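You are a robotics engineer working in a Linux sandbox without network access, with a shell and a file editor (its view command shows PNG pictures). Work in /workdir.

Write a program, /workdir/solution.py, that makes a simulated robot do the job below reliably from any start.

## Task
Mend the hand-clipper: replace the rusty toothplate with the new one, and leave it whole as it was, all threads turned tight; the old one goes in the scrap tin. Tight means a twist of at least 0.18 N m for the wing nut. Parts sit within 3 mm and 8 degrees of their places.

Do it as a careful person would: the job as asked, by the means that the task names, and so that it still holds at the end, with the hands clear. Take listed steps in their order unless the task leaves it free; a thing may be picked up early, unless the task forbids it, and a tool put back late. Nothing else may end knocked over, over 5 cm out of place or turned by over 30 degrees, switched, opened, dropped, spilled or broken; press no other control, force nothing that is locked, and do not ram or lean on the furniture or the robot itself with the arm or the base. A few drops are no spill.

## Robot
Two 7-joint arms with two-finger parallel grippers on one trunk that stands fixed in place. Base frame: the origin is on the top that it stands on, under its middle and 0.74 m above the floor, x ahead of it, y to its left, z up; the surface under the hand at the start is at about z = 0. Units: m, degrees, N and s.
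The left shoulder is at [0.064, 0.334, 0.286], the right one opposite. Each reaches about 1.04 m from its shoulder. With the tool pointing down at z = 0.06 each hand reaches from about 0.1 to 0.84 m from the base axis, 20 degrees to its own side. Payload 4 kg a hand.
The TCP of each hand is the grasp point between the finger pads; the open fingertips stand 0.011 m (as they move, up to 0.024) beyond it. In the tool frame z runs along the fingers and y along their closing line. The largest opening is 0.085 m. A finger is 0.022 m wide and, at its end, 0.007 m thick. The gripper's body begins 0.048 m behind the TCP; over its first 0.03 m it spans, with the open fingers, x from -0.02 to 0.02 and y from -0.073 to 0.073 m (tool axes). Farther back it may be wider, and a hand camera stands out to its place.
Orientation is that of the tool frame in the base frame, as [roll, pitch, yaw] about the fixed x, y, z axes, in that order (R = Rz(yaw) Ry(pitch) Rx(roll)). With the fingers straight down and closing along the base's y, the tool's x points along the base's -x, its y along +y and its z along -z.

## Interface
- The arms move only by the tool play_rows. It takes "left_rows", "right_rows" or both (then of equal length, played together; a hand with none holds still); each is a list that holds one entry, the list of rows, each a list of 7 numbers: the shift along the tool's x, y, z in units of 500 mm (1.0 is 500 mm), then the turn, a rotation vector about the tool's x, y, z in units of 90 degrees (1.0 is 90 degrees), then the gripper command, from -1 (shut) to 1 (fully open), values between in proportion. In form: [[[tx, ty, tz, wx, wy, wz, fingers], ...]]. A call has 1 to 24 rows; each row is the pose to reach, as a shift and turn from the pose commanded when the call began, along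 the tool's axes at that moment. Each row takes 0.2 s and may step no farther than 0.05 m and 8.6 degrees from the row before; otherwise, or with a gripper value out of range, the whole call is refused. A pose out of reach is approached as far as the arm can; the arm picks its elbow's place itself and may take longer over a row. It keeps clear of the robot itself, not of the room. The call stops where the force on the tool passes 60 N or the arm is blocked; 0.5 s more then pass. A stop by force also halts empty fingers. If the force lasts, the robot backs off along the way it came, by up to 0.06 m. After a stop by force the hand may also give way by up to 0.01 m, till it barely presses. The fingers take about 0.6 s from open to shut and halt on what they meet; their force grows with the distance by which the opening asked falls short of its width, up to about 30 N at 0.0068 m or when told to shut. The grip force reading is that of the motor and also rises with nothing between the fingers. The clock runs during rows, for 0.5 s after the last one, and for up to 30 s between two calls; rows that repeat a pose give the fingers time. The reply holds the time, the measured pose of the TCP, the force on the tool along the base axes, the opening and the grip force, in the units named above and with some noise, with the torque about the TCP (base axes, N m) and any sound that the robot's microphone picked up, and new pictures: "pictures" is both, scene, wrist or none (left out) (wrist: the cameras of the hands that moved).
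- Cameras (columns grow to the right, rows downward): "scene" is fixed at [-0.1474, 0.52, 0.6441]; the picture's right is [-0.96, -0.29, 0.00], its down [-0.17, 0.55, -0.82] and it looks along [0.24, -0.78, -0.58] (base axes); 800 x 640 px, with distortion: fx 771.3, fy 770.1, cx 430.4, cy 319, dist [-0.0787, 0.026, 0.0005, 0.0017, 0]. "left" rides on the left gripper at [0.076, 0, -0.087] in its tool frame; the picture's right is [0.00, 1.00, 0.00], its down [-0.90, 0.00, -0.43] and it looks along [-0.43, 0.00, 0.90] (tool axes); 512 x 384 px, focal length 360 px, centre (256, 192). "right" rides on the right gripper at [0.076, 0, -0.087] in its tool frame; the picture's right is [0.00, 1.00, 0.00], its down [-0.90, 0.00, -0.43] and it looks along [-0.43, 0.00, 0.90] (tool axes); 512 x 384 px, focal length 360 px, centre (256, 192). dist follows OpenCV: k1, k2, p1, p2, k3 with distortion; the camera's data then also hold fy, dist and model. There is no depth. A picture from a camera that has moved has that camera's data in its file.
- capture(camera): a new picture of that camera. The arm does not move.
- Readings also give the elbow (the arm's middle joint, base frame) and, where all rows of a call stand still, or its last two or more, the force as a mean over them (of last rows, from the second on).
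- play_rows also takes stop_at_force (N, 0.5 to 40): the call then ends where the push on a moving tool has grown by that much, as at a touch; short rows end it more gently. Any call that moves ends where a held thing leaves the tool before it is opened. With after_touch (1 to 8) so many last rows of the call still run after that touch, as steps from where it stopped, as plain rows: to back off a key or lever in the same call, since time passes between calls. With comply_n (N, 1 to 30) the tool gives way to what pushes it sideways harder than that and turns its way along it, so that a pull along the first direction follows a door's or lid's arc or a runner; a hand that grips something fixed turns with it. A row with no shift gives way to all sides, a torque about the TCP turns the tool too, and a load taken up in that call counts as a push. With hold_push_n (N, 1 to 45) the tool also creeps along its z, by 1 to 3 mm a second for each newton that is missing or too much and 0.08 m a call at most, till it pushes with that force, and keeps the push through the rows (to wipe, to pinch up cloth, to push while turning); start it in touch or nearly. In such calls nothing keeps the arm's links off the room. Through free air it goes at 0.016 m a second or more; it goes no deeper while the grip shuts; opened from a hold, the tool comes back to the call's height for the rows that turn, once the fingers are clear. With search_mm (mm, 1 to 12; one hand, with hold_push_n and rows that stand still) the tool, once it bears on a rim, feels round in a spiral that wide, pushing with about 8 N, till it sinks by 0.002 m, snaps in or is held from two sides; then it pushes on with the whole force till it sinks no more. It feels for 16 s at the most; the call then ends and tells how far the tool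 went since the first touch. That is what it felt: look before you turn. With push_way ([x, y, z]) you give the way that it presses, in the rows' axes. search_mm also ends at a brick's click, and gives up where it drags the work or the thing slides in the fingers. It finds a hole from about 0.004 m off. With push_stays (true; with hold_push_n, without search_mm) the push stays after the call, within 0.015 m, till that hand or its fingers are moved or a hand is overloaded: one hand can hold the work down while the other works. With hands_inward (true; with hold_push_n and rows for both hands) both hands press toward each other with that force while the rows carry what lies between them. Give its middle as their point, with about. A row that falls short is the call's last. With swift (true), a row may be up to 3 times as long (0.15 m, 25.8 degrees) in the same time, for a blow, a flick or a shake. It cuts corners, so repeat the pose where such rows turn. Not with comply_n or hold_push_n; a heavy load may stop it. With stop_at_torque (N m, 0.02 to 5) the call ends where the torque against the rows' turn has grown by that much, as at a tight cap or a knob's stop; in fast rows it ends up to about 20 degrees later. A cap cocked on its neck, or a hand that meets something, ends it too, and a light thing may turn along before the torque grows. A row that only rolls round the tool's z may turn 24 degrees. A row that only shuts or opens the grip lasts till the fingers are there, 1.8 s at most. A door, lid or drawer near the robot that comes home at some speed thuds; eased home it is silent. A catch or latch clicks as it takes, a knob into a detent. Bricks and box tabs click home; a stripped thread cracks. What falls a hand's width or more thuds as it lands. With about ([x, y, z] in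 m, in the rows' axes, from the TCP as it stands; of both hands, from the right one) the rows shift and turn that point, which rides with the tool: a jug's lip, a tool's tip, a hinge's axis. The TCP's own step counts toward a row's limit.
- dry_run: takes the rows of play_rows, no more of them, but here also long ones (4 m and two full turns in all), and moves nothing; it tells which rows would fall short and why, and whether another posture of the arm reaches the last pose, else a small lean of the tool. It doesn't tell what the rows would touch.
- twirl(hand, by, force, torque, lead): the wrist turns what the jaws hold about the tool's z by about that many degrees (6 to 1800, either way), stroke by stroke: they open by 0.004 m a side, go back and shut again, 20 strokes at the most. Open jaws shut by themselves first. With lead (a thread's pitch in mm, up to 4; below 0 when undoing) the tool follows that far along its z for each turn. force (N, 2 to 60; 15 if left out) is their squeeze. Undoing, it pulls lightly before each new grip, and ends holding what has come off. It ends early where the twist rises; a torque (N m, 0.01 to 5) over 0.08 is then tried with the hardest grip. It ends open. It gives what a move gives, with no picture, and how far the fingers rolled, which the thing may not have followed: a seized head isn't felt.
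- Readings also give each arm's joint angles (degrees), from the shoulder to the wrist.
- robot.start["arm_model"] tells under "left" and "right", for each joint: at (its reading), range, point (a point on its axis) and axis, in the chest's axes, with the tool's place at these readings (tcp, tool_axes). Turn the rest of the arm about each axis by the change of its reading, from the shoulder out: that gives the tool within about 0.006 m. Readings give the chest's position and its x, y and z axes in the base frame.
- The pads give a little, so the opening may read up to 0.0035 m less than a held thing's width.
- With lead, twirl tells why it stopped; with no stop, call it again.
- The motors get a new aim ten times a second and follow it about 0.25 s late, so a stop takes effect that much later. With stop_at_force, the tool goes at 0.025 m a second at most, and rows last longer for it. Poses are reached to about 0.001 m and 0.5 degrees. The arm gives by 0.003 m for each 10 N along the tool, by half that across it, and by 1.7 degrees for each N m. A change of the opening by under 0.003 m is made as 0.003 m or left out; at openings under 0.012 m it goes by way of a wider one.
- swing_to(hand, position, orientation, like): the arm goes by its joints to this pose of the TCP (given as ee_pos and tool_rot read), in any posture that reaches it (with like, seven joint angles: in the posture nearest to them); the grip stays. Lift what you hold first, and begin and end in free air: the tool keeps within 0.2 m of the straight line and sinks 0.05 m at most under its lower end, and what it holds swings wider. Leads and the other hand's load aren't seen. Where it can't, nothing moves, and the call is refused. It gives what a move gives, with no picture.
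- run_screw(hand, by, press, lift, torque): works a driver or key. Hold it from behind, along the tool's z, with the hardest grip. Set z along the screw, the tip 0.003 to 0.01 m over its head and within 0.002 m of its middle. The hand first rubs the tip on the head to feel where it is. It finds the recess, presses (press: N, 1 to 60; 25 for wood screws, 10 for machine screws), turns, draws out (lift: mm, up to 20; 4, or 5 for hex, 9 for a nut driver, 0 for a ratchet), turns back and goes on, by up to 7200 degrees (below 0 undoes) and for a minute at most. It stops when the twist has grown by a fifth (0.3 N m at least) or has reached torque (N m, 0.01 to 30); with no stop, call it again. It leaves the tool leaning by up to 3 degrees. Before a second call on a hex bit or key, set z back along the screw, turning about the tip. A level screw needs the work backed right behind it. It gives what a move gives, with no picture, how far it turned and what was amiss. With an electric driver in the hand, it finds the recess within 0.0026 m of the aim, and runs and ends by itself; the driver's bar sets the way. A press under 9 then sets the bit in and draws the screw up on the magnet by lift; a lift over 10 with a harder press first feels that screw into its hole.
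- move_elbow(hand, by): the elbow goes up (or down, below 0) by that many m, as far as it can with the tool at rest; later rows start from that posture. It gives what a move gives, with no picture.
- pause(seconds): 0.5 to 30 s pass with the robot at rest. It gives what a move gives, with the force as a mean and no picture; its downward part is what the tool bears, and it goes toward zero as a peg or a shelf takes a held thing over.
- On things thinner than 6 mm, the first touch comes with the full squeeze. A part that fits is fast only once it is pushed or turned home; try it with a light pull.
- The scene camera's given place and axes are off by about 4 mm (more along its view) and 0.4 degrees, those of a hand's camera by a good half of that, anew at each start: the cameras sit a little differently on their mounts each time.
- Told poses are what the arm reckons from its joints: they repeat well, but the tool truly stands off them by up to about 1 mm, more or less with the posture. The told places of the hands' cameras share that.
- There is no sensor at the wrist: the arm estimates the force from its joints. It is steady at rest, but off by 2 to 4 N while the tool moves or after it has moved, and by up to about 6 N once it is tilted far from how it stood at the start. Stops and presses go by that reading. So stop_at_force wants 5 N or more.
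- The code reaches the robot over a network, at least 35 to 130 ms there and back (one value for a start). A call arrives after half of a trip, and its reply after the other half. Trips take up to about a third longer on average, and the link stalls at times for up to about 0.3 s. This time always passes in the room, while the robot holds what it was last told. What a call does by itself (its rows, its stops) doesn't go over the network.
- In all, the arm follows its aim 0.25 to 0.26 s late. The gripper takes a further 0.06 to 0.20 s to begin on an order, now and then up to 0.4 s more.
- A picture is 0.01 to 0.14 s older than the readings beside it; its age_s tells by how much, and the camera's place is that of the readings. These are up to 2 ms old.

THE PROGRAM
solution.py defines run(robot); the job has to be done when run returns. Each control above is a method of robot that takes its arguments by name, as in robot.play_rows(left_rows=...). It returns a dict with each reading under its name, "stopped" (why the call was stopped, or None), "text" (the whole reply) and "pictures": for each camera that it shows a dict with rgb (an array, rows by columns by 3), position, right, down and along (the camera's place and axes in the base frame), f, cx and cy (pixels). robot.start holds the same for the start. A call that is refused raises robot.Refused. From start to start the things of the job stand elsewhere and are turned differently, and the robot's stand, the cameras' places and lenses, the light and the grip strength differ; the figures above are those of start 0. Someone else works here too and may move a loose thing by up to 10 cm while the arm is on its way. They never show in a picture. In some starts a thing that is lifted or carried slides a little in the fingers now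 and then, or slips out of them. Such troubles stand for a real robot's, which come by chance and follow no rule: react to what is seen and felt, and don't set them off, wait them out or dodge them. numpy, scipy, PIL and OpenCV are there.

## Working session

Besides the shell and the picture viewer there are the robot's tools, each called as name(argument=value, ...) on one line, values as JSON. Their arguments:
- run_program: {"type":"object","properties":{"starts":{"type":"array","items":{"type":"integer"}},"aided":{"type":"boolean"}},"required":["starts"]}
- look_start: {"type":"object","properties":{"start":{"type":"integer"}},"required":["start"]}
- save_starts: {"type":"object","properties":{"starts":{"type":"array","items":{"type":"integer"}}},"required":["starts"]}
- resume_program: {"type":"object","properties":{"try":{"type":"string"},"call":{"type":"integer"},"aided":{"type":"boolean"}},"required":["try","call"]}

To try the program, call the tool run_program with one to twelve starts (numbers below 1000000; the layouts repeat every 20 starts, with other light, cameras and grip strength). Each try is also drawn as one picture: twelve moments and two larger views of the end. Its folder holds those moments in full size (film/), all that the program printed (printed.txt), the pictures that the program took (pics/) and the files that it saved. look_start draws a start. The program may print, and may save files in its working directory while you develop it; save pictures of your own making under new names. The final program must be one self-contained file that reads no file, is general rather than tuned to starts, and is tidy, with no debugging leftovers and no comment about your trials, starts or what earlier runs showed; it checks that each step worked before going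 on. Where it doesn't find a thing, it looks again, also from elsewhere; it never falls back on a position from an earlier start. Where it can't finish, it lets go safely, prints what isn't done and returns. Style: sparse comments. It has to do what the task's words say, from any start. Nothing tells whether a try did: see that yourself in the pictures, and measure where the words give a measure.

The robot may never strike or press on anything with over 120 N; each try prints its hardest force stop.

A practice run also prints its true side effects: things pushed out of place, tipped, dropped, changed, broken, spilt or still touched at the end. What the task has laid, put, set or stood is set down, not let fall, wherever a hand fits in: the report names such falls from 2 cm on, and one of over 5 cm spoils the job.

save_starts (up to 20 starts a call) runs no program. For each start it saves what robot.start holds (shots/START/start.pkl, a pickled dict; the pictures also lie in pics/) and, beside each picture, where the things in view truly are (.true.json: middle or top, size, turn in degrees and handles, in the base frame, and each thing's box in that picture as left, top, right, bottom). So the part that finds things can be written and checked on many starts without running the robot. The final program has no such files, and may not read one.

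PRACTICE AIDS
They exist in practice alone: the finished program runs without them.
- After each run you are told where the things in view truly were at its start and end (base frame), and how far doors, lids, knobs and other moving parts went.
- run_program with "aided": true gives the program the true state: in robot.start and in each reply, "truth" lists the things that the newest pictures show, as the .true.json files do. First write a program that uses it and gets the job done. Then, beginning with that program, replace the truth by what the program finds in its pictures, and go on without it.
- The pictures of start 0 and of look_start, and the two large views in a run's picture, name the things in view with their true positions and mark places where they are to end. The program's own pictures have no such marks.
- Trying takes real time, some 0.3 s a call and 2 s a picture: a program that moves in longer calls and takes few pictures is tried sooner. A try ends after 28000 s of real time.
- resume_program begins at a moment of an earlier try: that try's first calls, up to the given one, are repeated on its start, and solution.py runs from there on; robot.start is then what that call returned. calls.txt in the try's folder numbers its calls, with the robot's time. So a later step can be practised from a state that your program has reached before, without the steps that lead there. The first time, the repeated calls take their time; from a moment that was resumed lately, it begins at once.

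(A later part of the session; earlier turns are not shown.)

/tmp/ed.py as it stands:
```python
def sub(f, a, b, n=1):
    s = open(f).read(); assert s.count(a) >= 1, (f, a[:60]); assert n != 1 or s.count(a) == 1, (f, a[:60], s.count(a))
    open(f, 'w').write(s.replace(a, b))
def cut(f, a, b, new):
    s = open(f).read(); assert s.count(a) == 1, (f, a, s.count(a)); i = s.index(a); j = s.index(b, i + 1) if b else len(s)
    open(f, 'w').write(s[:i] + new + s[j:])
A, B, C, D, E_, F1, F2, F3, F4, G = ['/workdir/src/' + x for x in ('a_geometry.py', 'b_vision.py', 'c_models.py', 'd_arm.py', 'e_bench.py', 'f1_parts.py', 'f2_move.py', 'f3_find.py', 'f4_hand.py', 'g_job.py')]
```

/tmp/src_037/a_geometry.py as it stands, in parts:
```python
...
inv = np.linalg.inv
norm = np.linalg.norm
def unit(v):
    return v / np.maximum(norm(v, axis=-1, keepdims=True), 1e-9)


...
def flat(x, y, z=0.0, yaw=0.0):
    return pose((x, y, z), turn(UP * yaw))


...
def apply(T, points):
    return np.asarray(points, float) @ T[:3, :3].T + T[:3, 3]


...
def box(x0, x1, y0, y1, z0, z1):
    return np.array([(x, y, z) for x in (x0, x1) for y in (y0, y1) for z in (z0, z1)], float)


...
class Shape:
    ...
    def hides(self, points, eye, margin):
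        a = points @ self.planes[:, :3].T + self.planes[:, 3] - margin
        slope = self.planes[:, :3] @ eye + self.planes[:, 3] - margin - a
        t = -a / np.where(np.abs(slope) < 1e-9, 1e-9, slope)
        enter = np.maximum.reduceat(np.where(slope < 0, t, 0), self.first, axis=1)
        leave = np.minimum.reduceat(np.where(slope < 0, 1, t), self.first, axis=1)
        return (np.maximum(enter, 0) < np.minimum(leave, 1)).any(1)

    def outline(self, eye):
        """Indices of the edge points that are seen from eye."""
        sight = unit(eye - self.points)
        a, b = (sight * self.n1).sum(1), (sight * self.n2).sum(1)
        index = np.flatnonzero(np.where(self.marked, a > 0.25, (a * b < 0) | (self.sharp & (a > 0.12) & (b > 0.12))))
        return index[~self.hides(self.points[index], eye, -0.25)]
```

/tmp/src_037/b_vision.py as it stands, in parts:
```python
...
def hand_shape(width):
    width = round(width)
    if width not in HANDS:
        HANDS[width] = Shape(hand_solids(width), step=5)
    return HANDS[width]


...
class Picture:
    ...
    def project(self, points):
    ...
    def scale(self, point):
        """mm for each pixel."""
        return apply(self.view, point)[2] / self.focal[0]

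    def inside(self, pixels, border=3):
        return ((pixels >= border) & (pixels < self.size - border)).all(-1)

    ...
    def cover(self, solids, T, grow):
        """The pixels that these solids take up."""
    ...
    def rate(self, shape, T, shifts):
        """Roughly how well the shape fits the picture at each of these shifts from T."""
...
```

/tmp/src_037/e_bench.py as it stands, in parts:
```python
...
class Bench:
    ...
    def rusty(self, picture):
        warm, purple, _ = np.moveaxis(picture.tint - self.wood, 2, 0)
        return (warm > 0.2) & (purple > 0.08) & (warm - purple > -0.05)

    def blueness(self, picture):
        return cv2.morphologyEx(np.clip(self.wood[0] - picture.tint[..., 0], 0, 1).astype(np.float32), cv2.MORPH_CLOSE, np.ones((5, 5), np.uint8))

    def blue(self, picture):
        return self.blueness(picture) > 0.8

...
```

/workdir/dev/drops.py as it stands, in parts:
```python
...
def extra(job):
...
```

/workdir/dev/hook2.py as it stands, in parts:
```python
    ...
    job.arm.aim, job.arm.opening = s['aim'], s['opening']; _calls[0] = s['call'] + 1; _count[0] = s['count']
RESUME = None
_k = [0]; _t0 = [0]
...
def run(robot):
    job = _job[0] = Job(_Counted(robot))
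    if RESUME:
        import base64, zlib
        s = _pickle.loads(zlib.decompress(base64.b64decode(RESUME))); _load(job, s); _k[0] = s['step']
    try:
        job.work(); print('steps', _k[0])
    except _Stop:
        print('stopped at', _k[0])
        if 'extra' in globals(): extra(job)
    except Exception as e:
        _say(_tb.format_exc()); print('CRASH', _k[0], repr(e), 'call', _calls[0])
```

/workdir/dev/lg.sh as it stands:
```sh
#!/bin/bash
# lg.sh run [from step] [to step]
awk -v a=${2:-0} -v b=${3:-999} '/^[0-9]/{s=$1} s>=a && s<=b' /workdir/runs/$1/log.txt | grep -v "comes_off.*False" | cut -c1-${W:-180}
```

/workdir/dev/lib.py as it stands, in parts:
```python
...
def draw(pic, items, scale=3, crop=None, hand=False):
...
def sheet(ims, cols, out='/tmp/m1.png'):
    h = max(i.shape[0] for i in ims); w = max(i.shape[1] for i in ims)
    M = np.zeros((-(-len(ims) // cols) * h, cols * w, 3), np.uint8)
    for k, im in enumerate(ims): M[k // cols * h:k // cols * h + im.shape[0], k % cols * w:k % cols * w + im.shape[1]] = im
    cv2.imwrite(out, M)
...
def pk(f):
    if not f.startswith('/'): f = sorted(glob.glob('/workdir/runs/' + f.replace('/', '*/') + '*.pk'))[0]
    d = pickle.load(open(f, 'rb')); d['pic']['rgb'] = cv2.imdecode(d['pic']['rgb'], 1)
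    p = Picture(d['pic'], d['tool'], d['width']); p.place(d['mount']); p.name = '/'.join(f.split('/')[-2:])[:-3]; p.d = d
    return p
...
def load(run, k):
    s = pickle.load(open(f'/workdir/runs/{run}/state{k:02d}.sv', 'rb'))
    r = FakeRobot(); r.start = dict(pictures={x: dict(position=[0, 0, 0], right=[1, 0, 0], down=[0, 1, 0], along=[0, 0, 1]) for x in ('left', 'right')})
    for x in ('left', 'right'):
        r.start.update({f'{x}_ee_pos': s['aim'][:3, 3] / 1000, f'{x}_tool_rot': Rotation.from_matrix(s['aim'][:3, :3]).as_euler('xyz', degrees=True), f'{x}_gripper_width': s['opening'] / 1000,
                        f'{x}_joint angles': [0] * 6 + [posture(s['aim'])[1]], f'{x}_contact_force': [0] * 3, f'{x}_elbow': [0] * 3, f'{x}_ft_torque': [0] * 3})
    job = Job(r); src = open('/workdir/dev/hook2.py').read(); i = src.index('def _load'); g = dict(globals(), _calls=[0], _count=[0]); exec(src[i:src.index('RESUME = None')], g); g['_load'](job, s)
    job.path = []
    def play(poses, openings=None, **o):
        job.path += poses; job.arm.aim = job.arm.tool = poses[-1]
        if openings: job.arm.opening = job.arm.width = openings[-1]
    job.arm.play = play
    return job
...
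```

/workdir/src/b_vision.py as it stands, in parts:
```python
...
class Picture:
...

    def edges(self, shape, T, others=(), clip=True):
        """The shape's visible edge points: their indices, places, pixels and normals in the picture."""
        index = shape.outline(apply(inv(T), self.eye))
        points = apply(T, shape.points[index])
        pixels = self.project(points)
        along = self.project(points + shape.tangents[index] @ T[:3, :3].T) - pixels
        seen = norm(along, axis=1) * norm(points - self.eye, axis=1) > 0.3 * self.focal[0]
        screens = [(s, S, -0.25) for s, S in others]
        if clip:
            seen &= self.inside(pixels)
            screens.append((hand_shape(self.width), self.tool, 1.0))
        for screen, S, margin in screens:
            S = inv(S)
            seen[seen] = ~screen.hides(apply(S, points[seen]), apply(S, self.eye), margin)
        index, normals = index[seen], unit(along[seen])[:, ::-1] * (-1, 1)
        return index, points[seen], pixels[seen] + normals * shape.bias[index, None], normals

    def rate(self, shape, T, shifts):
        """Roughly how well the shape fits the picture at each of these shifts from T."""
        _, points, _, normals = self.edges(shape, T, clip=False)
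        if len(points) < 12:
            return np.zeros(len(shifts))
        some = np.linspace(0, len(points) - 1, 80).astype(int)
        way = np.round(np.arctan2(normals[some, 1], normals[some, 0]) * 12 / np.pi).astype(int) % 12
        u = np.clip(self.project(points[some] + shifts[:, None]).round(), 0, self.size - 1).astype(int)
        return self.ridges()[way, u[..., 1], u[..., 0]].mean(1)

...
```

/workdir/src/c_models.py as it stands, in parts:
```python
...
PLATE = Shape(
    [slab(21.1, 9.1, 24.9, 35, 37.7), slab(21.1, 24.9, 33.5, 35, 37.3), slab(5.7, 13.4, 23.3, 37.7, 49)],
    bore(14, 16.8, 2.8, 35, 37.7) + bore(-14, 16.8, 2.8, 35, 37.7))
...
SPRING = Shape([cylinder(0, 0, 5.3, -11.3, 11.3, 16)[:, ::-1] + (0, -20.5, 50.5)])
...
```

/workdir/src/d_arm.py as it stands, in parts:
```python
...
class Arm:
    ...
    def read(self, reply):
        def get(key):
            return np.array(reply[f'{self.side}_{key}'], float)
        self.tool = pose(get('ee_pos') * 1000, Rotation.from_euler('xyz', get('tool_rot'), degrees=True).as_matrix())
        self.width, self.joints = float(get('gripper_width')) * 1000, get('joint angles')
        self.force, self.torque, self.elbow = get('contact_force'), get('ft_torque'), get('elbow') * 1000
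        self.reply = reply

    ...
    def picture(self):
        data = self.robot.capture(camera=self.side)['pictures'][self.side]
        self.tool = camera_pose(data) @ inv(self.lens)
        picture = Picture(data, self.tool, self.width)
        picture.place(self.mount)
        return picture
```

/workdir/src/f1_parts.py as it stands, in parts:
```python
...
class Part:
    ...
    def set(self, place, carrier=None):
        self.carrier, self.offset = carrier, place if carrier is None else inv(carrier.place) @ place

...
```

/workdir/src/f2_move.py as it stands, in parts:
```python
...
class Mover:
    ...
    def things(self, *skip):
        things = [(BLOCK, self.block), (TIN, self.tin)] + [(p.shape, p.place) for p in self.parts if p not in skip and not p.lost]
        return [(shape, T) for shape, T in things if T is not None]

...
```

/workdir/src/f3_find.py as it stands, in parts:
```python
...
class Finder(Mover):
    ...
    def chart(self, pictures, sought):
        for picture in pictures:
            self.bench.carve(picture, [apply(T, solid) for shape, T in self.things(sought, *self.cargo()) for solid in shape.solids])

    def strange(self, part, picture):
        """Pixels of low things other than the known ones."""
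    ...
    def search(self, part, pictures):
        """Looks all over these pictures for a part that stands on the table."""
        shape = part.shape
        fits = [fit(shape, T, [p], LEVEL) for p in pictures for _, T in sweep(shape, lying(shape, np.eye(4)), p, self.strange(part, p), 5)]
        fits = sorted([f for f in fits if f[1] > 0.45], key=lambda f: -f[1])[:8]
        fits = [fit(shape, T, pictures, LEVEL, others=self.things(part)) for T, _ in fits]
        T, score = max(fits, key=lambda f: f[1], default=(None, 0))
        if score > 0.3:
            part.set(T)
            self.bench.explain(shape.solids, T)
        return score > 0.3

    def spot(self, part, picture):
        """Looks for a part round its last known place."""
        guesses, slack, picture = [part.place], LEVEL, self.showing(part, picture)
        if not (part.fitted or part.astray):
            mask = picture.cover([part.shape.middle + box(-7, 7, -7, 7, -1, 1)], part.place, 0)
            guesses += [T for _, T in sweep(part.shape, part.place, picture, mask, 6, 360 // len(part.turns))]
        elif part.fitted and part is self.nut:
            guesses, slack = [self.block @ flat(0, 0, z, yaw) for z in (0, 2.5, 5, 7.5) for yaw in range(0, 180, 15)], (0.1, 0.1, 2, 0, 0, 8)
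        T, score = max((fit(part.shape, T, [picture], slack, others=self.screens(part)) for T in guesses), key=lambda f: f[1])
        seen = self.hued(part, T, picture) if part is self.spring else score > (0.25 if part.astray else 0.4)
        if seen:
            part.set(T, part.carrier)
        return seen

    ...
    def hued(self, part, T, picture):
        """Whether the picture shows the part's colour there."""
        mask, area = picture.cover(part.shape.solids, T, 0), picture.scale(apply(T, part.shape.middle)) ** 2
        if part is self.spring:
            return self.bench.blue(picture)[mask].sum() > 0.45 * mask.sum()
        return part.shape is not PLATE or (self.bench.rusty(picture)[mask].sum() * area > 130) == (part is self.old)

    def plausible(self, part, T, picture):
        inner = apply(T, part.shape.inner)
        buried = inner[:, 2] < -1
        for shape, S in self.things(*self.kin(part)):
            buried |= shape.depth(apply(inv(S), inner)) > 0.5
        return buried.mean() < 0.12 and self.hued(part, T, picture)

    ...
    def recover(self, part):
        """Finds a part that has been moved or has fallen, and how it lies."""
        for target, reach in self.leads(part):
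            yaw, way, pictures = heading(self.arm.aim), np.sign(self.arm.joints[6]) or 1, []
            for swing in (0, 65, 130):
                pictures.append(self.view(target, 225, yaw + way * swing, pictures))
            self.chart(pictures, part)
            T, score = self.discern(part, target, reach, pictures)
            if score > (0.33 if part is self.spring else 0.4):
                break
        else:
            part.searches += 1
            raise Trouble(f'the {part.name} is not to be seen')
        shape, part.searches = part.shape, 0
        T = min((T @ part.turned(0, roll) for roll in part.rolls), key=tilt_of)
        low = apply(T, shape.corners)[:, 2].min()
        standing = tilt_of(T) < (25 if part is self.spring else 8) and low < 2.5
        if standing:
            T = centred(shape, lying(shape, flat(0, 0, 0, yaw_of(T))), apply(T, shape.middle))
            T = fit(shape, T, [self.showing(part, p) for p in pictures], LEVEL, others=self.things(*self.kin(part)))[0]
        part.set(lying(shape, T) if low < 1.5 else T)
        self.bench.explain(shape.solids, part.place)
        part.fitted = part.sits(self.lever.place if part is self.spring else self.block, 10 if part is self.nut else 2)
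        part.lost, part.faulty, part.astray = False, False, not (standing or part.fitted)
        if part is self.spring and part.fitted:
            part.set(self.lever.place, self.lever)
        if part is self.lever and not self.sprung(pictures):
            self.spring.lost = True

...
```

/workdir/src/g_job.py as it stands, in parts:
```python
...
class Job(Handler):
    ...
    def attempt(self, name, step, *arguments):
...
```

```bash
cd /workdir; dev/lg.sh 039_start90 0 | cut -c1-170 | head -120
```

```text
13 take back the finger lever | call 223 t 449 cpu 1
   t457 spot #50 finger lever (327.2 90.4 362.4 y0.3 t0.5) w60.0 False  score 0.30
   TROUBLE Trouble('the finger lever was not between the fingers') call 238 at (343.5 42.9 456.7 y160.6 t179.6) lution.py", line 1247, in shut
      play {'stop_at_force': 20} None at [343.4  42.9 456.6] goal [344.06  42.48 460.16] F [ 0.4  1.8 -0.8] tq [-0.16  0.06 -0.03] q7 -146.7 []
14 take back the finger lever | call 240 t 473 cpu 1
   t475 spot #51 finger lever (335.6 91.3 362.4 y-1.8 t0.5) w60.0 True  score 0.51
   t485 take_back #52 finger lever (335.7 91.4 362.4 y-1.7 t0.8) w9.6 None  
15 lay the finger lever aside | call 255 t 485 cpu 2
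   t494 parking #52 finger lever (335.8 91.6 361.7 y-1.6 t0.8) w9.6 (297.0 219.8 -41.5 y-1.6 t0.0)  
      regard #53 finger lever still 0.39 slid 0.66 d [ 0.07 -0.15  4.63] [ 0.13  3.57 -0.13] SLID true-est [ 0.3  1.  -0.4] tilt 3
      play {'stop_at_force': 5} touch at [314.1 170.9  30.9] goal [312.86 172.81  23.89] F [ 1.1  0.9 -0.1] tq [ 0.02 -0.08 -0.05] q7 -105.1 []
   t504 set_down #53 finger lever (297.0 219.8 -41.5 y-1.6 t0.0) w20.0 None  
   t504 spot #54 finger lever (298.2 217.8 -41.5 y-1.3 t0.0) w20.0 True  score 0.63
16 take off the thumb handle | call 263 t 504 cpu 3
   t512 spot #55 thumb handle (139.9 -16.0 -0.0 y-0.5 t0.0) w20.0 True  score 0.59
   t527 pick #56 thumb handle (139.3 -14.4 47.0 y-0.7 t0.2) w9.6 None  score 0.52
17 lay the thumb handle aside | call 281 t 527 cpu 3
   t528 parking #56 thumb handle (139.3 -14.4 47.8 y-0.7 t0.2) w9.6 (248.6 -177.0 -35.0 y-31.0 t0.0)  
      regard #57 thumb handle still 0.45 slid 0.57 d [-0.41  0.29  0.02] [-0.07 -1.79 -0.71]  true-est [1.7 1.5 1. ] tilt 0
      play {'stop_at_force': 5} touch at [ 212.4 -211.1   25.8] goal [ 212.22 -211.     19.09] F [0.2 1.4 0.1] tq [-0.16 -0.13  0.08] q7 -113.2 []
   t535 set_down #57 thumb handle (248.6 -177.0 -35.0 y-31.0 t0.0) w20.0 None  
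   t536 spot #58 thumb handle (248.5 -176.9 -35.0 y-30.1 t0.0) w20.0 True  score 0.58
18 take off the rusty toothplate | call 289 t 536 cpu 4
   t543 spot #59 rusty toothplate (139.5 -15.0 -0.0 y-0.5 t0.0) w60.0 True  score 0.47
   t549 pick #60 rusty toothplate (140.0 -14.9 9.9 y-1.2 t0.2) w12.0 None  score 0.45
19 put the rusty toothplate in the tin | call 299 t 549 cpu 4
      askew False elbow off 62 roll off -21 [ 59.9  28.6 -21.4 125.   20.6  29.5  -6.7] (139.5 3.6 74.9 y89.7 t179.8)
   t553 find_tin #61  w12.0 True  
      regard #62 rusty toothplate still 0.40 slid 0.43 d [ 0.05 -0.06 -0.21] [0.12 0.56 0.03]  true-est [0.  0.8 0.8] tilt 12
      play {'stop_at_force': 5} touch at [197.8 144.   35.2] goal [197.47 143.4   28.66] F [2.  2.5 1.1] tq [-0.14  0.17  0.15] q7 -1.1 []
   t562 set_down #62 rusty toothplate (197.9 139.4 -32.1 y-1.5 t12.2) w24.0 None  
   t564 find_tin #63  w85.2 True  
   t564 check_tin #63  w85.2 None  
20 pick up the new toothplate | call 310 t 564 cpu 8
   t566 choose_grip #63 new toothplate (40.0 138.1 -35.0 y-24.2 t0.0) w85.2 (59.5 149.5 31.7 y155.8 t148.0)   pinch 10.1 lean [13.13 29.18  0.  ]
   t570 spot #64 new toothplate (40.1 138.5 -35.0 y-24.5 t0.0) w85.2 True  score 0.63
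   t570 choose_grip #64 new toothplate (40.1 138.5 -35.0 y-24.5 t0.0) w85.2 (59.7 149.8 31.7 y155.5 t148.0)   pinch 10.1 lean [13.27 29.12  0.  ]
   t577 pick #65 new toothplate (39.8 139.3 -22.6 y-24.6 t0.2) w10.0 None  score 0.56
21 lay the new toothplate aside | call 318 t 577 cpu 9
   t578 parking #65 new toothplate (39.9 139.3 -23.0 y-24.6 t0.2) w10.0 (323.0 260.7 -35.0 y-24.9 t0.0)  
      regard #66 new toothplate still 0.71 slid 0.72 d [-0.32  0.    0.45] [-0.02 -0.21 -0.04]  true-est [0.4 0.1 0.5] tilt 0
      play {'stop_at_force': 5} touch at [342.4 272.4  31.5] goal [342.76 271.31  17.85] F [ 2.2  0.7 -0.5] tq [0.03 0.25 0.26] q7 8.5 []
   t588 set_down #66 new toothplate (323.0 260.7 -35.0 y-24.9 t0.0) w22.0 None  
   t589 spot #67 new toothplate (323.0 260.7 -35.0 y-24.4 t0.0) w22.0 True  score 0.60
22 pick up the new toothplate | call 326 t 589 cpu 11
   t594 spot #68 new toothplate (323.7 260.2 -35.0 y-24.7 t0.0) w84.8 True  score 0.60
   t607 pick #69 new toothplate (324.3 259.3 -23.8 y-25.0 t0.1) w12.0 None  score 0.56
23 put on the new toothplate | call 340 t 607 cpu 11
      askew False elbow off 50 roll off -29 [ -1.2  29.7 -15.8 136.9  28.2  16.4  75.2] (331.7 276.6 41.7 y-25.1 t179.9)
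      block 0.73 [-0.41 -0.09] -0.05
      regard #70 new toothplate still 0.65 slid 0.66 d [ 0.09  0.03 -0.11] [0.03 0.96 0.  ]  true-est [-0.1 -0.7  0.1] tilt 0
      block 0.72 [-0.04  0.19] 0.01
      regard #71 new toothplate still 0.63 slid 0.66 d [ 0.2   0.04 -0.36] [-0.07  1.36 -0.01]  true-est [-0.2 -0.1  0.5] tilt 0
      play {'stop_at_force': 5} touch at [139.5   2.9  71.2] goal [138.92   3.54  65.5 ] F [ 0.8  2.4 -0.5] tq [-0.14  0.09  0.17] q7 4.9 []
      block 0.72 [ 0.14 -0.14] 0.00
      regard #72 new toothplate still 0.60 slid 0.64 d [ 0.14  0.04 -0.29] [-0.17  1.57 -0.01]  true-est [-0.5  0.1  0.4] tilt 0
      play {'stop_at_force': 5} touch at [138.9   2.7  71.4] goal [139.05   2.3   65.5 ] F [ 0.7  1.2 -0.7] tq [-0.04  0.09  0.05] q7 4.3 []
      block 0.71 [-0.1   0.18] -0.02
      regard #73 new toothplate still 0.65 slid 0.67 d [ 0.21  0.05 -0.39] [-0.08  1.02 -0.01]  true-est [ 0.2 -0.9 -0.1] tilt 0
      play {'stop_at_force': 5} touch at [138.6   3.6  70.2] goal [137.86   3.58  65.5 ] F [ 1.2  2.3 -1.4] tq [-0.09  0.    0.09] q7 4.2 []
      block 0.73 [ 0.14 -0.11] -0.01
      regard #74 new toothplate still 0.60 slid 0.64 d [ 0.21  0.04 -0.42] [-0.12  1.47 -0.01]  true-est [ 0.1 -0.7  0.5] tilt 0
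      play {'stop_at_force': 5} None at [138.6   5.   66.1] goal [139.11   4.56  65.5 ] F [1.3 1.1 0.1] tq [0.07 0.09 0.05] q7 4.0 []
      play {'stop_at_force': 5} touch at [138.7   4.7  65.6] goal [139.11   4.56  63.5 ] F [1.7 1.2 0.1] tq [0.11 0.09 0.05] q7 4.0 []
   t646 press #74  w12.0 0.10  
      play {'stop_at_force': 5} touch at [138.7   5.4  65.6] goal [139.12   5.56  63.5 ] F [ 1.4 -0.1  0.2] tq [-0.03  0.03 -0.09] q7 4.0 []
   t648 press #74  w12.0 0.10  
   t652 spot #75 new toothplate (139.0 -13.8 -0.0 y-0.1 t0.0) w85.2 True  score 0.58
24 pick up the thumb handle | call 385 t 652 cpu 12
   t660 spot #76 thumb handle (248.8 -176.9 -35.0 y-30.1 t0.0) w85.2 True  score 0.61
   t668 pick #77 thumb handle (248.8 -175.3 -23.9 y-30.0 t0.1) w9.6 None  score 0.55
25 put on the thumb handle | call 396 t 668 cpu 13
      block 0.78 [-0.15 -0.34] 0.04
      regard #78 thumb handle still 0.41 slid 0.51 d [ 0.04 -0.3   0.53] [0.16 0.35 0.5 ]  true-est [0.4 1.5 0.4] tilt 0
      block 0.78 [-0.06  0.13] -0.01
      regard #79 thumb handle still 0.42 slid 0.52 d [ 0.22 -0.28  0.41] [0.04 0.66 0.56]  true-est [0.4 1.5 0.3] tilt 0
      play {'stop_at_force': 5} None at [126.2 -63.3  96.9] goal [125.72 -63.2   96.95] F [ 1.3  0.3 -0.6] tq [0.21 0.21 0.04] q7 -137.5 []
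      play {'stop_at_force': 8} None at [126.1 -63.1  63.5] goal [125.72 -63.2   63.95] F [0.7 1.  0.6] tq [0.11 0.   0.07] q7 -136.1 []
      play {'stop_at_force': 5} touch at [126.1 -62.9  61.1] goal [125.72 -63.2   58.95] F [1.3 2.7 1.9] tq [-0.23  0.17  0.04] q7 -135.8 []
   t684 press #79  w9.6 0.15  
      play {'stop_at_force': 5} touch at [126.2 -63.2  61. ] goal [125.72 -63.9   58.95] F [1.3 3.3 1. ] tq [-0.3   0.34  0.08] q7 -135.8 []
   t686 press #79  w9.6 0.05  
   t690 spot #80 thumb handle (140.4 -16.0 -0.0 y-0.2 t0.0) w85.2 True  score 0.59
26 pick up the finger lever | call 415 t 690 cpu 13
   t695 spot #81 finger lever (298.2 217.8 -41.5 y-1.3 t0.0) w85.2 False  score 0.11
   TROUBLE Trouble('the finger lever is not where it was') call 420 at (315.5 168.0 71.6 y150.6 t179.7) olution.py", line 989, in miss
      play {'stop_at_force': 20} None at [315.3 168.5 132.4] goal [314.31 169.45 131.04] F [0.7 0.8 0. ] tq [-0.03  0.03  0.06] q7 -120.0 []
27 find the finger lever | call 422 t 699 cpu 14
      discern #85 finger lever [306.12 113.94   8.  ] 100.16195977802212 score 0.60 cpu 6 [306.69  90.23   7.29] yaw -3 tilt 2 ([0.307, 0.091, 0.005], -3.0, 0, [0.0, 0.01
   t713 recover #85 finger lever (297.0 150.2 -41.5 y-2.9 t0.0) w85.2 None   fitted False astray False
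28 pick up the finger lever | call 433 t 713 cpu 21
   t727 spot #86 finger lever (296.5 150.5 -41.5 y-2.4 t0.0) w85.2 True  score 0.63
   t737 pick #87 finger lever (294.8 150.0 -29.8 y-1.9 t0.1) w9.6 None  score 0.54
29 put on the finger lever | call 446 t 737 cpu 22
      askew False elbow off 64 roll off 32 [  59.1   33.8   23.4  127.   -31.9   24.8 -114.9] (312.3 102.2 37.5 y0.0 t180.0)
      block 0.78 [0.51 0.13] 0.03
      regard #88 finger lever still 0.63 slid 0.63 d [-0.13 -0.03  0.4 ] [-0.16  0.01 -0.  ]  true-est [-0.5  1.2 -0.4] tilt 0
      block 0.77 [-0.27 -0.08] 0.08
      regard #89 finger lever still 0.62 slid 0.62 d [-0.17 -0.03  0.47] [-0.14 -0.09 -0.  ]  true-est [-0.1  0.8  0.2] tilt 0
      play {'stop_at_force': 5} None at [158.  -63.4  97.2] goal [157.6  -63.59  97.23] F [0.6 0.7 0.3] tq [0.03 0.1  0.07] q7 -157.3 []
      play {'stop_at_force': 8} None at [157.5 -63.6  71.8] goal [157.6  -63.59  70.73] F [0.6 0.7 2.4] tq [ 0.33  0.05 -0.02] q7 -155.2 []
      play {'stop_at_force': 5} touch at [157.6 -63.5  71.2] goal [157.6  -63.59  65.73] F [0.5 1.4 0.6] tq [ 0.   -0.01 -0.03] q7 -155.2 []
   t753 press #89  w9.6 3.47  
      play {'stop_at_force': 5} touch at [157.7 -63.4  71.2] goal [157.6  -64.69  65.73] F [ 0.   2.  -0.3] tq [-0.11 -0.09  0.  ] q7 -155.4 []
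   t755 press #89  w9.6 3.47  
      play {'stop_at_force': 5} touch at [156.2 -63.4  68. ] goal [156.5  -63.59  65.73] F [ 1.6  0.4 -0.3] tq [0.12 0.19 0.21] q7 -155.1 []
   t758 press #89  w9.6 0.27  
      play {'stop_at_force': 5} None at [157.3 -63.8  67.3] goal [157.6  -63.59  65.73] F [-0.7  2.5  3. ] tq [-0.12 -0.09  0.03] q7 -154.8 []
   t759 press #89  w9.6 -0.43  
   t762 spot #90 finger lever (140.3 -16.0 -0.0 y-0.5 t0.0) w84.8 True  score 0.59
30 pick up the spring | call 468 t 762 cpu 23
   t775 spot #91 spring (266.9 -136.9 -44.8 y138.8 t0.0) w84.8 False  score 0.65
   TROUBLE Trouble('the spring is not where it was') call 472 at (286.9 -126.6 71.8 y-153.4 t179.9) olution.py", line 989, in miss
      play {'stop_at_force': 20} None at [ 287.  -126.9  131.5] goal [ 286.46 -126.73  131.35] F [ 0.9  1.2 -0.3] tq [0.04 0.02 0.04] q7 120.5 []
31 find the spring | call 474 t 779 cpu 25
      discern #95 spring [ 280.44 -121.46    5.7 ] 130 score 0.25 cpu 2 [ 283.63 -124.48   15.23] yaw 134 tilt 117 ([0.282, -0.122, 0.006], 139.0, 115, [-0.002, 0.014])
      discern #106 spring [ 283.7  -124.59    8.  ] 27.481185841096995 score 0.65 cpu 0 [ 280.96 -121.42    7.01] yaw -41 tilt 2 ([0.282, -0.122, 0.006], 139.0, 115, [-0.
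   t836 recover #106 spring (295.2 -106.5 -45.2 y-43.4 t0.0) w84.8 None   fitted False astray False
32 pick up the spring | call 514 t 836 cpu 30
   t851 spot #107 spring (295.2 -106.5 -45.2 y-43.4 t0.0) w84.8 False  score 0.66
```

```bash
cd /workdir; cat > /tmp/v.py <<'P'
exec(open('/workdir/dev/lib.py').read())
job=load('039_start90',30); ims=[]
for n in ('091','095','094','093','106','107'):
    p=pk('039_start90/'+n); T=flat(280.96,-121.42,0,-43)@flat(0,20.5,-45.2)
    ims.append(draw(p,[(SPRING,T)],4,(100,75)))
    q=copy.copy(p); b=job.bench.blueness(p); q.rgb=np.dstack([(b*255).astype(np.uint8)]*3); ims.append(draw(q,[(SPRING,T)],4,(100,75)))
    m=p.cover(SPRING.solids,T,0); print(n,np.percentile(b[m],[10,30,50,70,90]), job.bench.wood)
sheet(ims,4)
P
python /tmp/v.py; cat /tmp/sp.py
```

```text
091 [0.35 0.35 0.39 0.8  1.  ] [ 0.37 -0.07  4.91]
095 [0.54 0.92 1.   1.   1.  ] [ 0.37 -0.07  4.91]
094 [0.38 0.53 0.91 1.   1.  ] [ 0.37 -0.07  4.91]
093 [0.36 0.36 0.38 0.67 1.  ] [ 0.37 -0.07  4.91]
106 [0.37 0.38 0.39 0.66 1.  ] [ 0.37 -0.07  4.91]
107 [0.35 0.35 0.39 0.72 1.  ] [ 0.37 -0.07  4.91]
exec(open('/workdir/dev/lib.py').read())
import os
def cases():
    for f in sorted(glob.glob('/workdir/runs/*/discern*.dc')):
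        d=pickle.load(open(f,'rb'))
        if d['name']!='spring': continue
        r=f.split('/')[-2]
        if r=='024_start23' and d['count']>146: continue
        try: P=[pk(f'{r}/{k:03d}') for k in range(d['count']-2,d['count']+1)]
        except Exception: continue
        t=truth(P).get('coil spring')
        if t and norm(np.array(t['centre'][:2])*1000-d['target'][:2])<d['reach']: yield r,d,P,t
def bench_for(r):
    b=Bench.__new__(Bench); b.wood=pickle.load(open(sorted(glob.glob(f'/workdir/runs/{r}/state*.sv'))[0],'rb'))['wood']; return b
```

View /tmp/m1.png

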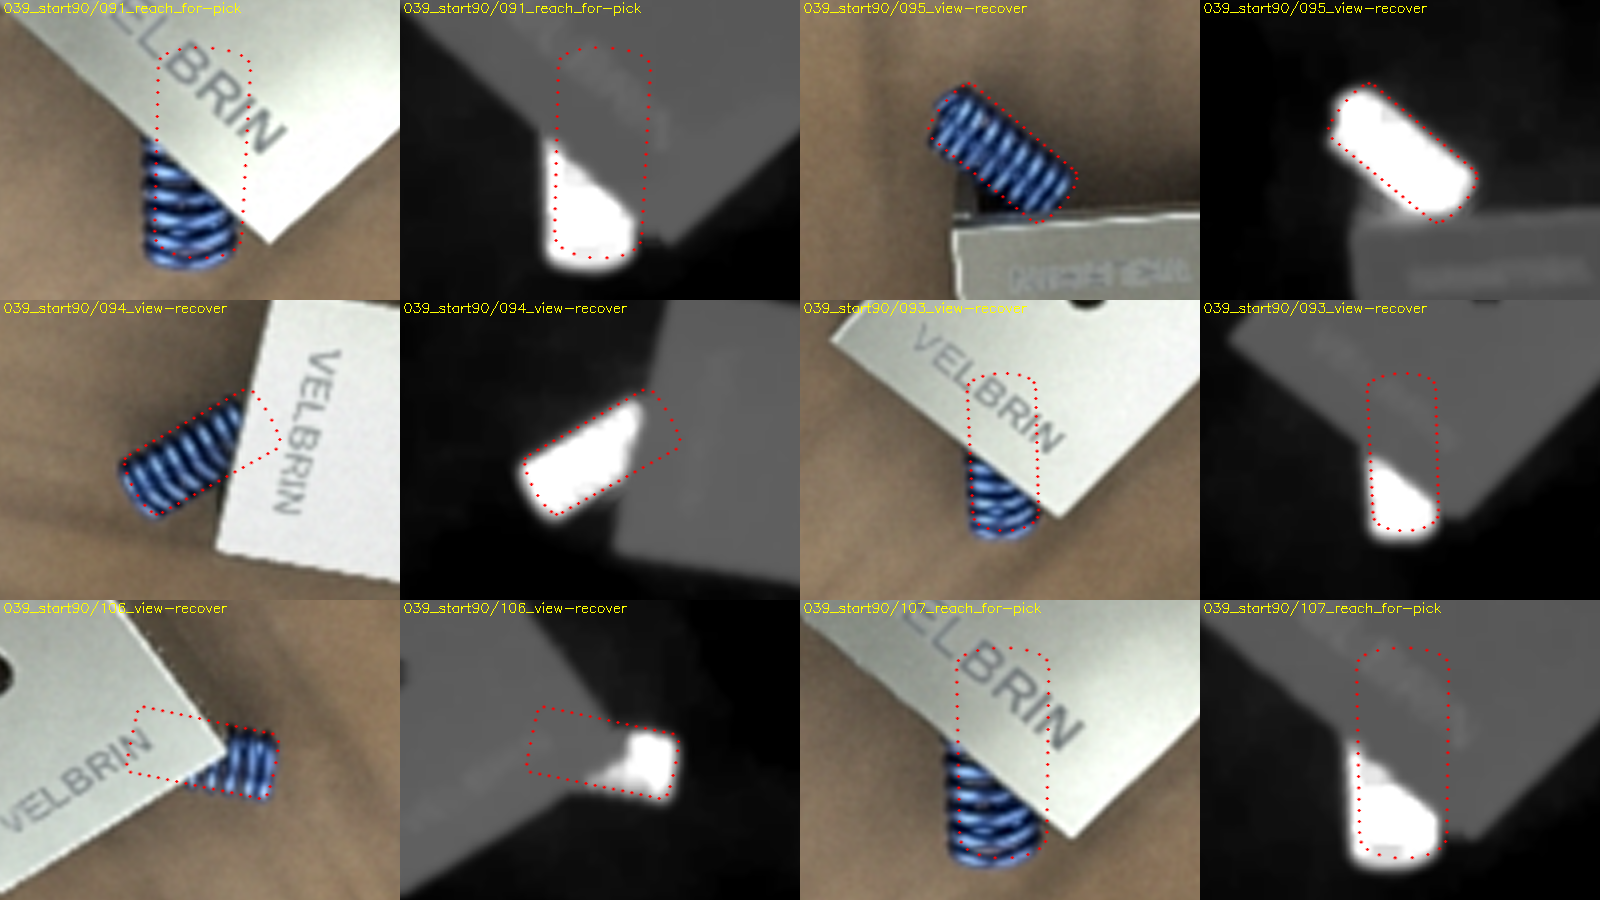

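```bash
cd /workdir; cat > /tmp/e1.py <<'P'
exec(open('/tmp/ed.py').read())
cut(B, "    def edges(self, shape, T, others=(), clip=True):", "    def rate(", '''    def sees(self, points, others):
        seen = self.inside(self.project(points))
        for screen, S, margin in [(s, S, -0.25) for s, S in others] + [(hand_shape(self.width), self.tool, 1.0)]:
            S = inv(S)
            seen[seen] = ~screen.hides(apply(S, points[seen]), apply(S, self.eye), margin)
        return seen

    def edges(self, shape, T, others=(), clip=True):
        """The shape's visible edge points: their indices, places, pixels and normals in the picture."""
        index = shape.outline(apply(inv(T), self.eye))
        points = apply(T, shape.points[index])
        pixels = self.project(points)
        along = self.project(points + shape.tangents[index] @ T[:3, :3].T) - pixels
        seen = norm(along, axis=1) * norm(points - self.eye, axis=1) > 0.3 * self.focal[0]
        if clip:
            seen[seen] = self.sees(points[seen], others)
        index, normals = index[seen], unit(along[seen])[:, ::-1] * (-1, 1)
        return index, points[seen], pixels[seen] + normals * shape.bias[index, None], normals

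''')
cut(F3, "        mask, area = picture.cover(part.shape.solids, T, 0), picture.scale", "    def plausible", '''        shape = part.shape
        if part is self.spring:
            points = apply(T, np.vstack([shape.middle + (shape.corners - shape.middle) * share for share in (0.3, 0.55, 0.8)]))
            columns, rows = picture.project(points[picture.sees(points, self.things(part))]).round().astype(int).T
            return self.bench.blue(picture)[rows, columns].sum() > max(0.55 * len(rows), 5)
        rust = self.bench.rusty(picture)[picture.cover(shape.solids, T, 0)].sum() * picture.scale(apply(T, shape.middle)) ** 2
        return shape is not PLATE or (rust > 130) == (part is self.old)

''')
sub(F3, '''            self.chart(pictures, part)
            T, score = self.discern''', '''            self.chart(pictures, part)
            if part is self.spring:
                pictures.sort(key=lambda p: -self.strange(part, p).sum())
            T, score = self.discern''')
sub(F3, "part.shape.middle + box(-7, 7, -7, 7, -1, 1)", "part.shape.middle + box(-10, 10, -10, 10, -1, 1)")
P
python /tmp/e1.py; cat > /tmp/v.py <<'P'
exec(open('/workdir/dev/lib.py').read())
job=load('039_start90',30)
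for n in ('091','095','094','093','106','107'):
    p=pk('039_start90/'+n); T=flat(280.96,-121.42,0,-43)@flat(0,20.5,-45.2); print(n, job.hued(job.spring,T,p), end=' ')
# spring in the lever, as seen after the lever is put on
import os
for r in sorted(glob.glob('/workdir/runs/037*')):
    r=os.path.basename(r)
    for f in sorted(glob.glob(f'/workdir/runs/{r}/*put_on-attempt.pk')):
        p=pk(f); st=p.d['state']['parts']
        if st['finger lever'][2] and not st['head cover'][2]:
            job=load(r,1)
            for q in job.parts:
                q.set(st[q.name][0])
            shape=SPRING; T=job.spring.place
            points = apply(T, np.vstack([shape.middle + (shape.corners - shape.middle) * share for share in (0.3, 0.55, 0.8)]))
            c,rr=p.project(points[p.sees(points, job.things(job.spring))]).round().astype(int).T
            print(p.name[:16], len(c), job.bench.blue(p)[rr,c].sum(), job.spot(job.spring,p))
P
python /tmp/v.py; dev/build.sh runs/039_start90/state30.sv
```

```text
091 True 095 True 094 True 093 True 106 True 107 True 037_start80/078_ 0 0 False
037_start81/052_ 96 96 True
037_start82/063_ 96 96 True
037_start83/052_ 96 96 True
037_start84/065_ 96 96 True
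037_start86/052_ 96 96 True
037_start88/057_ 96 96 True
037_start89/056_ 96 96 True
037_start91/052_ 96 92 True
037_start99/056_ 96 96 Trueresume at call 468
```

```bash
cd /workdir; cat > dev/build.sh <<'P'
#!/bin/bash
# build.sh [state.sv,state.sv...|-] [extra.py] ; env STOP=k
cd /workdir; cat src/*.py dev/hook.py dev/hook2.py > solution.py
if [ -n "$1" ] && [ "$1" != "-" ]; then python - "$1" >> solution.py <<'Q'
import sys, base64, zlib, pickle
out = []
for f in sys.argv[1].split(','):
    b = open(f, 'rb').read(); out.append(base64.b64encode(zlib.compress(b))); print(f, 'resume at call', pickle.loads(b)['call'], file=sys.stderr)
print('RESUME =', repr(out))
Q
fi
[ -n "$2" ] && cat "$2" >> solution.py
[ -n "$STOP" ] && echo "STOP = $STOP" >> solution.py
python -m py_compile solution.py
P
python - <<'P'
exec(open('/tmp/ed.py').read())
sub('/workdir/dev/hook2.py', "s = _pickle.loads(zlib.decompress(base64.b64decode(RESUME)));", "s = min((_pickle.loads(zlib.decompress(base64.b64decode(r))) for r in RESUME), key=lambda s: norm((s['aim'] - job.arm.tool)[:3, 3]));")
P
dev/lg.sh 037_start85 8 12 | cut -c1-160; dev/lg.sh 037_start80 18 27 | grep -v "block\|play" | cut -c1-160
```

```text
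8 take off the finger lever | call 147 t 289 cpu 36
   t301 spot #28 finger lever (240.4 -165.6 -0.0 y0.4 t0.0) w85.1 True  score 0.59
   t310 pick #29 finger lever (239.6 -165.2 41.1 y0.5 t0.2) w9.6 None  score 0.46
9 lay the finger lever aside | call 161 t 310 cpu 36
   t312 parking #29 finger lever (239.3 -165.3 40.7 y0.5 t0.2) w9.6 (319.2 51.5 -41.5 y0.1 t0.0)  
   TROUBLE Slipped('it slipped out of the fingers') call 163 at (310.6 -66.9 64.3 y-162.0 t179.9) olution.py", line 561, in play
      play {'stop_at_force': 20} None at [310.6 -66.9 124. ] goal [310.6 -66.9 124.3] F [0.3 0.6 0.3] tq [ 0.07 -0.25 -0.16] q7 -152.8 []
   truth [('finger lever', [0.315, -0.096, 0.005], 8.0, 0, [0.0, 0.01]), ('coil spring', [0.198, -0.073, 0.006], 10.0, 115, [-0.002, 0.014])]
10 find the finger lever | call 166 t 319 cpu 37
      discern #34 finger lever [304.57 -62.9    8.  ] 100.16195977802212 score 0.61 cpu 5 [314.92 -97.05   5.45] yaw 8 tilt 0 ([0.315, -0.096, 0.005], 8.0, 0, [
   t328 spot #34 spring (294.1 -39.9 -41.5 y8.1 t0.0) w85.1 False  score 0.24
   t328 spot #34 spring (294.1 -39.9 -41.5 y8.1 t0.0) w85.1 False  score 0.22
   t328 spot #34 spring (294.1 -39.9 -41.5 y8.1 t0.0) w85.1 False  score 0.12
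   t328 recover #34 finger lever (294.1 -39.9 -41.5 y8.1 t0.0) w85.1 None   fitted False astray False
11 find the spring | call 175 t 328 cpu 43
      discern #38 spring [200.15 -72.96   8.  ] 27.92478239662084 score 0.38 cpu 3 [198.94 -72.59   6.83] yaw 11 tilt 21 ([0.198, -0.073, 0.006], 10.0, 115, [-0
      discern #41 spring [296.94 -60.22   9.  ] 130 score 0.39 cpu 2 [198.13 -71.9    4.33] yaw 95 tilt 144 ([0.198, -0.073, 0.006], 10.0, 115, [-0.002, 0.014])
      discern #52 spring [200.06 -72.29   8.  ] 27.92478239662084 score 0.35 cpu 1 [198.81 -72.54   6.58] yaw 10 tilt 24 ([0.198, -0.073, 0.006], 10.0, 115, [-0
      discern #55 spring [ 240.8  -210.03   30.  ] 130 score 0.00 cpu 0 ([0.198, -0.073, 0.006], 10.0, 115, [-0.002, 0.014])
      discern #58 spring [219.25 109.54  -0.  ] 80 score 0.00 cpu 0 ([0.198, -0.073, 0.006], 10.0, 115, [-0.002, 0.014])
   TROUBLE Trouble('the spring is not to be seen') call 234 at (234.8 124.4 115.9 y-78.8 t179.7) ion.py", line 1138, in recover
      play {'stop_at_force': 20} None at [233.7 124.5 135. ] goal [234.   124.29 135.  ] F [1.8 0.6 1.2] tq [ 0.   -0.01 -0.29] q7 -88.7 []
18 put on the finger lever | call 266 t 476 cpu 53
   truth [('finger lever', [0.317, 0.016, 0.005], 7.0, 0, [0.0, 0.01])]
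19 find the finger lever | call 271 t 484 cpu 53
      discern #54 finger lever [311.01  36.89   8.  ] 100.16195977802212 score 0.51 cpu 114 [316.05  14.83   7.53] yaw 7 tilt 2 ([0.317, 0.016, 0.005], 7.0, 0, 
   t494 spot #54 spring (296.0 72.1 -41.5 y7.1 t0.0) w85.3 False  score 0.23
   t494 spot #54 spring (296.0 72.1 -41.5 y7.1 t0.0) w85.3 False  score 0.20
   t494 spot #54 spring (296.0 72.1 -41.5 y7.1 t0.0) w85.3 False  score 0.09
   t494 recover #54 finger lever (296.0 72.1 -41.5 y7.1 t0.0) w85.3 None   fitted False astray False
20 find the spring | call 280 t 494 cpu 168
      discern #58 spring [298.54  51.8    9.  ] 130 score 0.00 cpu 0
      discern #69 spring [200.01 329.36   8.  ] 27.92478239662084 score 0.43 cpu 2 [198.81 329.29   6.22] yaw 33 tilt 123 ([0.199, 0.33, 0.006], 14.0, 102, [-0.
   t579 recover #69 spring (192.9 348.8 -44.8 y16.5 t0.0) w85.3 None   fitted False astray False
21 pick up the finger lever | call 323 t 579 cpu 172
   t582 choose_grip #69 finger lever (296.0 72.1 -41.5 y7.1 t0.0) w85.3 (332.1 0.2 25.9 y-63.5 t168.0)   pinch 9.3 lean [10.74  5.36  0.  ]
   t591 spot #70 finger lever (296.6 72.0 -41.5 y7.5 t0.0) w85.3 True  score 0.62
   t604 pick #71 finger lever (295.6 71.9 -30.3 y8.2 t0.1) w9.9 None  score 0.53
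22 lay the finger lever aside | call 338 t 604 cpu 174
   t605 parking #71 finger lever (295.6 72.0 -30.5 y8.2 t0.1) w9.9 (298.7 120.9 -41.5 y8.6 t0.0)  
      regard #72 finger lever still 0.59 slid 0.63 d [-0.06 -0.01  0.11] [-0.15 -0.63 -0.02]  true-est [-0.6  1.3 -0.7] tilt 0
   t611 set_down #72 finger lever (298.7 120.9 -41.5 y8.6 t0.0) w20.1 None  
   t612 spot #73 finger lever (299.3 120.3 -41.5 y8.3 t0.0) w20.1 True  score 0.60
23 pick up the finger lever | call 346 t 612 cpu 175
   t616 spot #74 finger lever (299.2 120.4 -41.5 y8.2 t0.0) w84.7 True  score 0.59
   t623 pick #75 finger lever (299.2 120.7 -29.7 y8.4 t0.1) w9.5 None  score 0.48
24 put on the finger lever | call 355 t 623 cpu 175
      regard #76 finger lever still 0.54 slid 0.55 d [-0.09 -0.07  0.16] [-0.03 -0.42  0.18]  true-est [-0.9  2.  -0.2] tilt 0
      regard #77 finger lever still 0.53 slid 0.54 d [-0.07 -0.05  0.14] [-0.1  -0.45  0.18]  true-est [-0.2  2.   0.3] tilt 0
   t640 press #77  w9.5 -0.11  
   t644 spot #78 finger lever (189.5 -166.4 -0.0 y-0.1 t0.0) w84.7 True  score 0.53
25 pick up the spring | call 372 t 644 cpu 176
   TROUBLE Trouble('the spring lies where the fingers do not get at it') call 373 at (207.8 -214.1 117.6 y107.3 t179.9) py", line 1185, in choose_grip
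26 pick up the spring | call 375 t 648 cpu 177
   TROUBLE Trouble('the spring lies where the fingers do not get at it') call 376 at (207.8 -214.2 135.3 y107.3 t179.9) py", line 1185, in choose_grip
27 pick up the spring | call 378 t 652 cpu 177
   TROUBLE Trouble('the spring lies where the fingers do not get at it') call 379 at (207.7 -214.1 135.2 y107.3 t179.9) py", line 1185, in choose_grip
```

```bash
cd /workdir; dev/build.sh runs/039_start90/state30.sv,runs/037_start85/state10.sv,runs/037_start80/state19.sv
```

```text
runs/039_start90/state30.sv resume at call 468
runs/037_start85/state10.sv resume at call 166
runs/037_start80/state19.sv resume at call 271
```

resume_program(try="039_start90", call=468, aided=true)

```text
start 90: the program ran to its end; ended at 905 s after 121 calls; force stops 0; side effects: none; picture: runs/040_start90/film.png
truly, at the start (base frame, m): new toothplate middle [0.049, 0.157, 0.007], turned -25.0 degrees; thumb handle middle [0.122, -0.079, 0.044], turned 0.0 degrees; finger lever middle [0.153, -0.074, 0.047], turned 0.0 degrees; head cover middle [0.14, -0.016, 0.051], turned 0.0 degrees; brass washer middle [0.14, -0.015, 0.066], turned 0.0 degrees; wing nut middle [0.14, -0.015, 0.079], turned 0.0 degrees; rusty toothplate middle [0.14, 0.007, 0.042], turned 0.0 degrees; scrap tin top [0.198, 0.152, 0.004], turned -37.0 degrees; clipper leaflet middle [0.445, -0.134, 0.133], turned -93.0 degrees; scrap tin middle [0.198, 0.152, 0.012], turned -37.0 degrees
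truly, at the end (base frame, m): new toothplate middle [0.139, 0.007, 0.042], turned 0.0 degrees; thumb handle middle [0.122, -0.079, 0.043], turned 1.0 degrees; finger lever middle [0.307, 0.094, 0.005], turned -3.0 degrees; coil spring middle [0.15, -0.038, 0.045], turned 177.0 degrees; head cover middle [0.262, -0.083, 0.011], turned 3.0 degrees; brass washer middle [0.249, 0.039, 0.004], turned 8.0 degrees; wing nut middle [0.248, -0.02, 0.01], turned 9.0 degrees; rusty toothplate middle [0.197, 0.151, 0.011], turned 0.0 degrees; scrap tin top [0.198, 0.152, 0.004], turned -37.0 degrees; scrap tin middle [0.198, 0.152, 0.012], turned -37.0 degrees; clipper leaflet middle [0.445, -0.134, 0.133], turned -93.0 degrees; brass thumb nut middle [-0.04, -0.315, 0.007], turned -89.0 degrees
take off the spring: the spring was not between the fingers
take off the spring: the spring was not between the fingers
take off the spring: the spring was not between the fingers
   SLIP at [140.9 -39.6  76.5] t 879.1
take off the spring: it slipped out of the fingers
take off the spring: the spring was not between the fingers
take off the spring: the spring is not where it was
stopped at 40
```

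resume_program(try="037_start85", call=166, aided=true)

```text
start 85: the program ran to its end; ended at 789 s after 222 calls; force stops 0; side effects: none; picture: runs/041_start85/film.png
truly, at the start (base frame, m): new toothplate middle [0.134, -0.136, 0.007], turned -31.0 degrees; thumb handle middle [0.222, -0.229, 0.044], turned 0.0 degrees; finger lever middle [0.253, -0.224, 0.047], turned 0.0 degrees; head cover middle [0.24, -0.166, 0.051], turned 0.0 degrees; brass washer middle [0.24, -0.165, 0.066], turned 0.0 degrees; wing nut middle [0.24, -0.165, 0.079], turned 0.0 degrees; rusty toothplate middle [0.24, -0.143, 0.042], turned 0.0 degrees; scrap tin top [0.221, 0.109, 0.004], turned 144.0 degrees; clipper leaflet middle [0.524, -0.203, 0.133], turned -94.0 degrees
truly, at the end (base frame, m): new toothplate middle [0.24, -0.143, 0.042], turned 0.0 degrees; thumb handle middle [0.223, -0.23, 0.043], turned 1.0 degrees; finger lever middle [0.315, -0.097, 0.016], turned -69.0 degrees; coil spring middle [0.198, -0.073, 0.006], turned 10.0 degrees; head cover middle [0.372, -0.152, 0.011], turned 5.0 degrees; brass washer middle [0.14, -0.213, 0.004], turned 0.0 degrees; rusty toothplate middle [0.222, 0.109, 0.011], turned 0.0 degrees; scrap tin top [0.221, 0.109, 0.004], turned 144.0 degrees; scrap tin middle [0.221, 0.109, 0.012], turned 144.0 degrees; clipper leaflet middle [0.524, -0.203, 0.133], turned -94.0 degrees
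   SLIP at [ 293.2 -138.5  103.2] t 480.7
put on the finger lever: it slipped out of the fingers
find the finger lever: the finger lever is not to be seen
stopped at 23
```

resume_program(try="037_start80", call=271, aided=true)

```text
start 80: the program ran to its end; ended at 686 s after 121 calls; force stops 0; side effects: none; picture: runs/042_start80/film.png
truly, at the start (base frame, m): new toothplate middle [0.013, -0.177, 0.007], turned 26.0 degrees; thumb handle middle [0.172, -0.229, 0.044], turned 0.0 degrees; finger lever middle [0.203, -0.224, 0.047], turned 0.0 degrees; head cover middle [0.19, -0.166, 0.051], turned 0.0 degrees; brass washer middle [0.19, -0.165, 0.066], turned 0.0 degrees; wing nut middle [0.19, -0.165, 0.079], turned 0.0 degrees; rusty toothplate middle [0.19, -0.143, 0.042], turned 0.0 degrees; scrap tin top [0.165, 0.03, 0.004], turned 38.0 degrees; clipper leaflet middle [0.451, -0.205, 0.133], turned -101.0 degrees
truly, at the end (base frame, m): new toothplate middle [0.19, -0.143, 0.042], turned 0.0 degrees; thumb handle middle [0.172, -0.23, 0.043], turned 0.0 degrees; finger lever middle [0.203, -0.224, 0.047], turned 0.0 degrees; head cover middle [0.284, -0.009, 0.011], turned 0.0 degrees; brass washer middle [0.271, -0.08, 0.004], turned -2.0 degrees; wing nut middle [0.2, -0.056, 0.01], turned 159.0 degrees; rusty toothplate middle [0.167, 0.03, 0.011], turned 0.0 degrees; scrap tin top [0.165, 0.03, 0.004], turned 38.0 degrees; scrap tin middle [0.165, 0.03, 0.012], turned 38.0 degrees; brass thumb nut middle [0.01, -0.465, 0.007], turned -89.0 degrees
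    short [197.3 206.   83.7] t 645.3 ['left hand out of reach, approached as far as the arm can: row 11 (row 11: joint 4 at its end (1 is at the shoulder); short by 0.006 m and 1.0 degrees)']
pick up the spring: the arm did not get where it was sent
    short [197.  259.  108.9] t 653.8 ['left hand out of reach, approached as far as the arm can: row 2 (row 2: joint 4 at its end (1 is at the shoulder); short by 0.009 m and 1.0 degrees)']
pick up the spring: the arm did not get where it was sent
    short [196.6 283.4 114.4] t 662.4 ['left hand out of reach, approached as far as the arm can: row 2 (row 2: joint 4 at its end (1 is at the shoulder); short by 0.03 m and 4.0 degrees)']
pick up the spring: the arm did not get where it was sent
    short [195.8 297.8 114.8] t 670.0 ['left hand out of reach, approached as far as the arm can: row 1 (row 1: joint 4 at its end (1 is at the shoulder); short by 0.013 m and 1.0 degrees)']
pick up the spring: the arm did not get where it was sent
    short [196.7 308.8 114.2] t 676.7 ['left hand out of reach, approached as far as the arm can: row 1 (row 1: joint 4 at its end (1 is at the shoulder); short by 0.01 m and 1.0 degrees)']
pick up the spring: the arm did not get where it was sent
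    short [196.6 315.4 113.5] t 683.4 ['left hand out of reach, approached as far as the arm can: row 1 (row 1: joint 4 at its end (1 is at the shoulder); short by 0.009 m and 1.0 degrees)']
pick up the spring: the arm did not get where it was sent
stopped at 31
```

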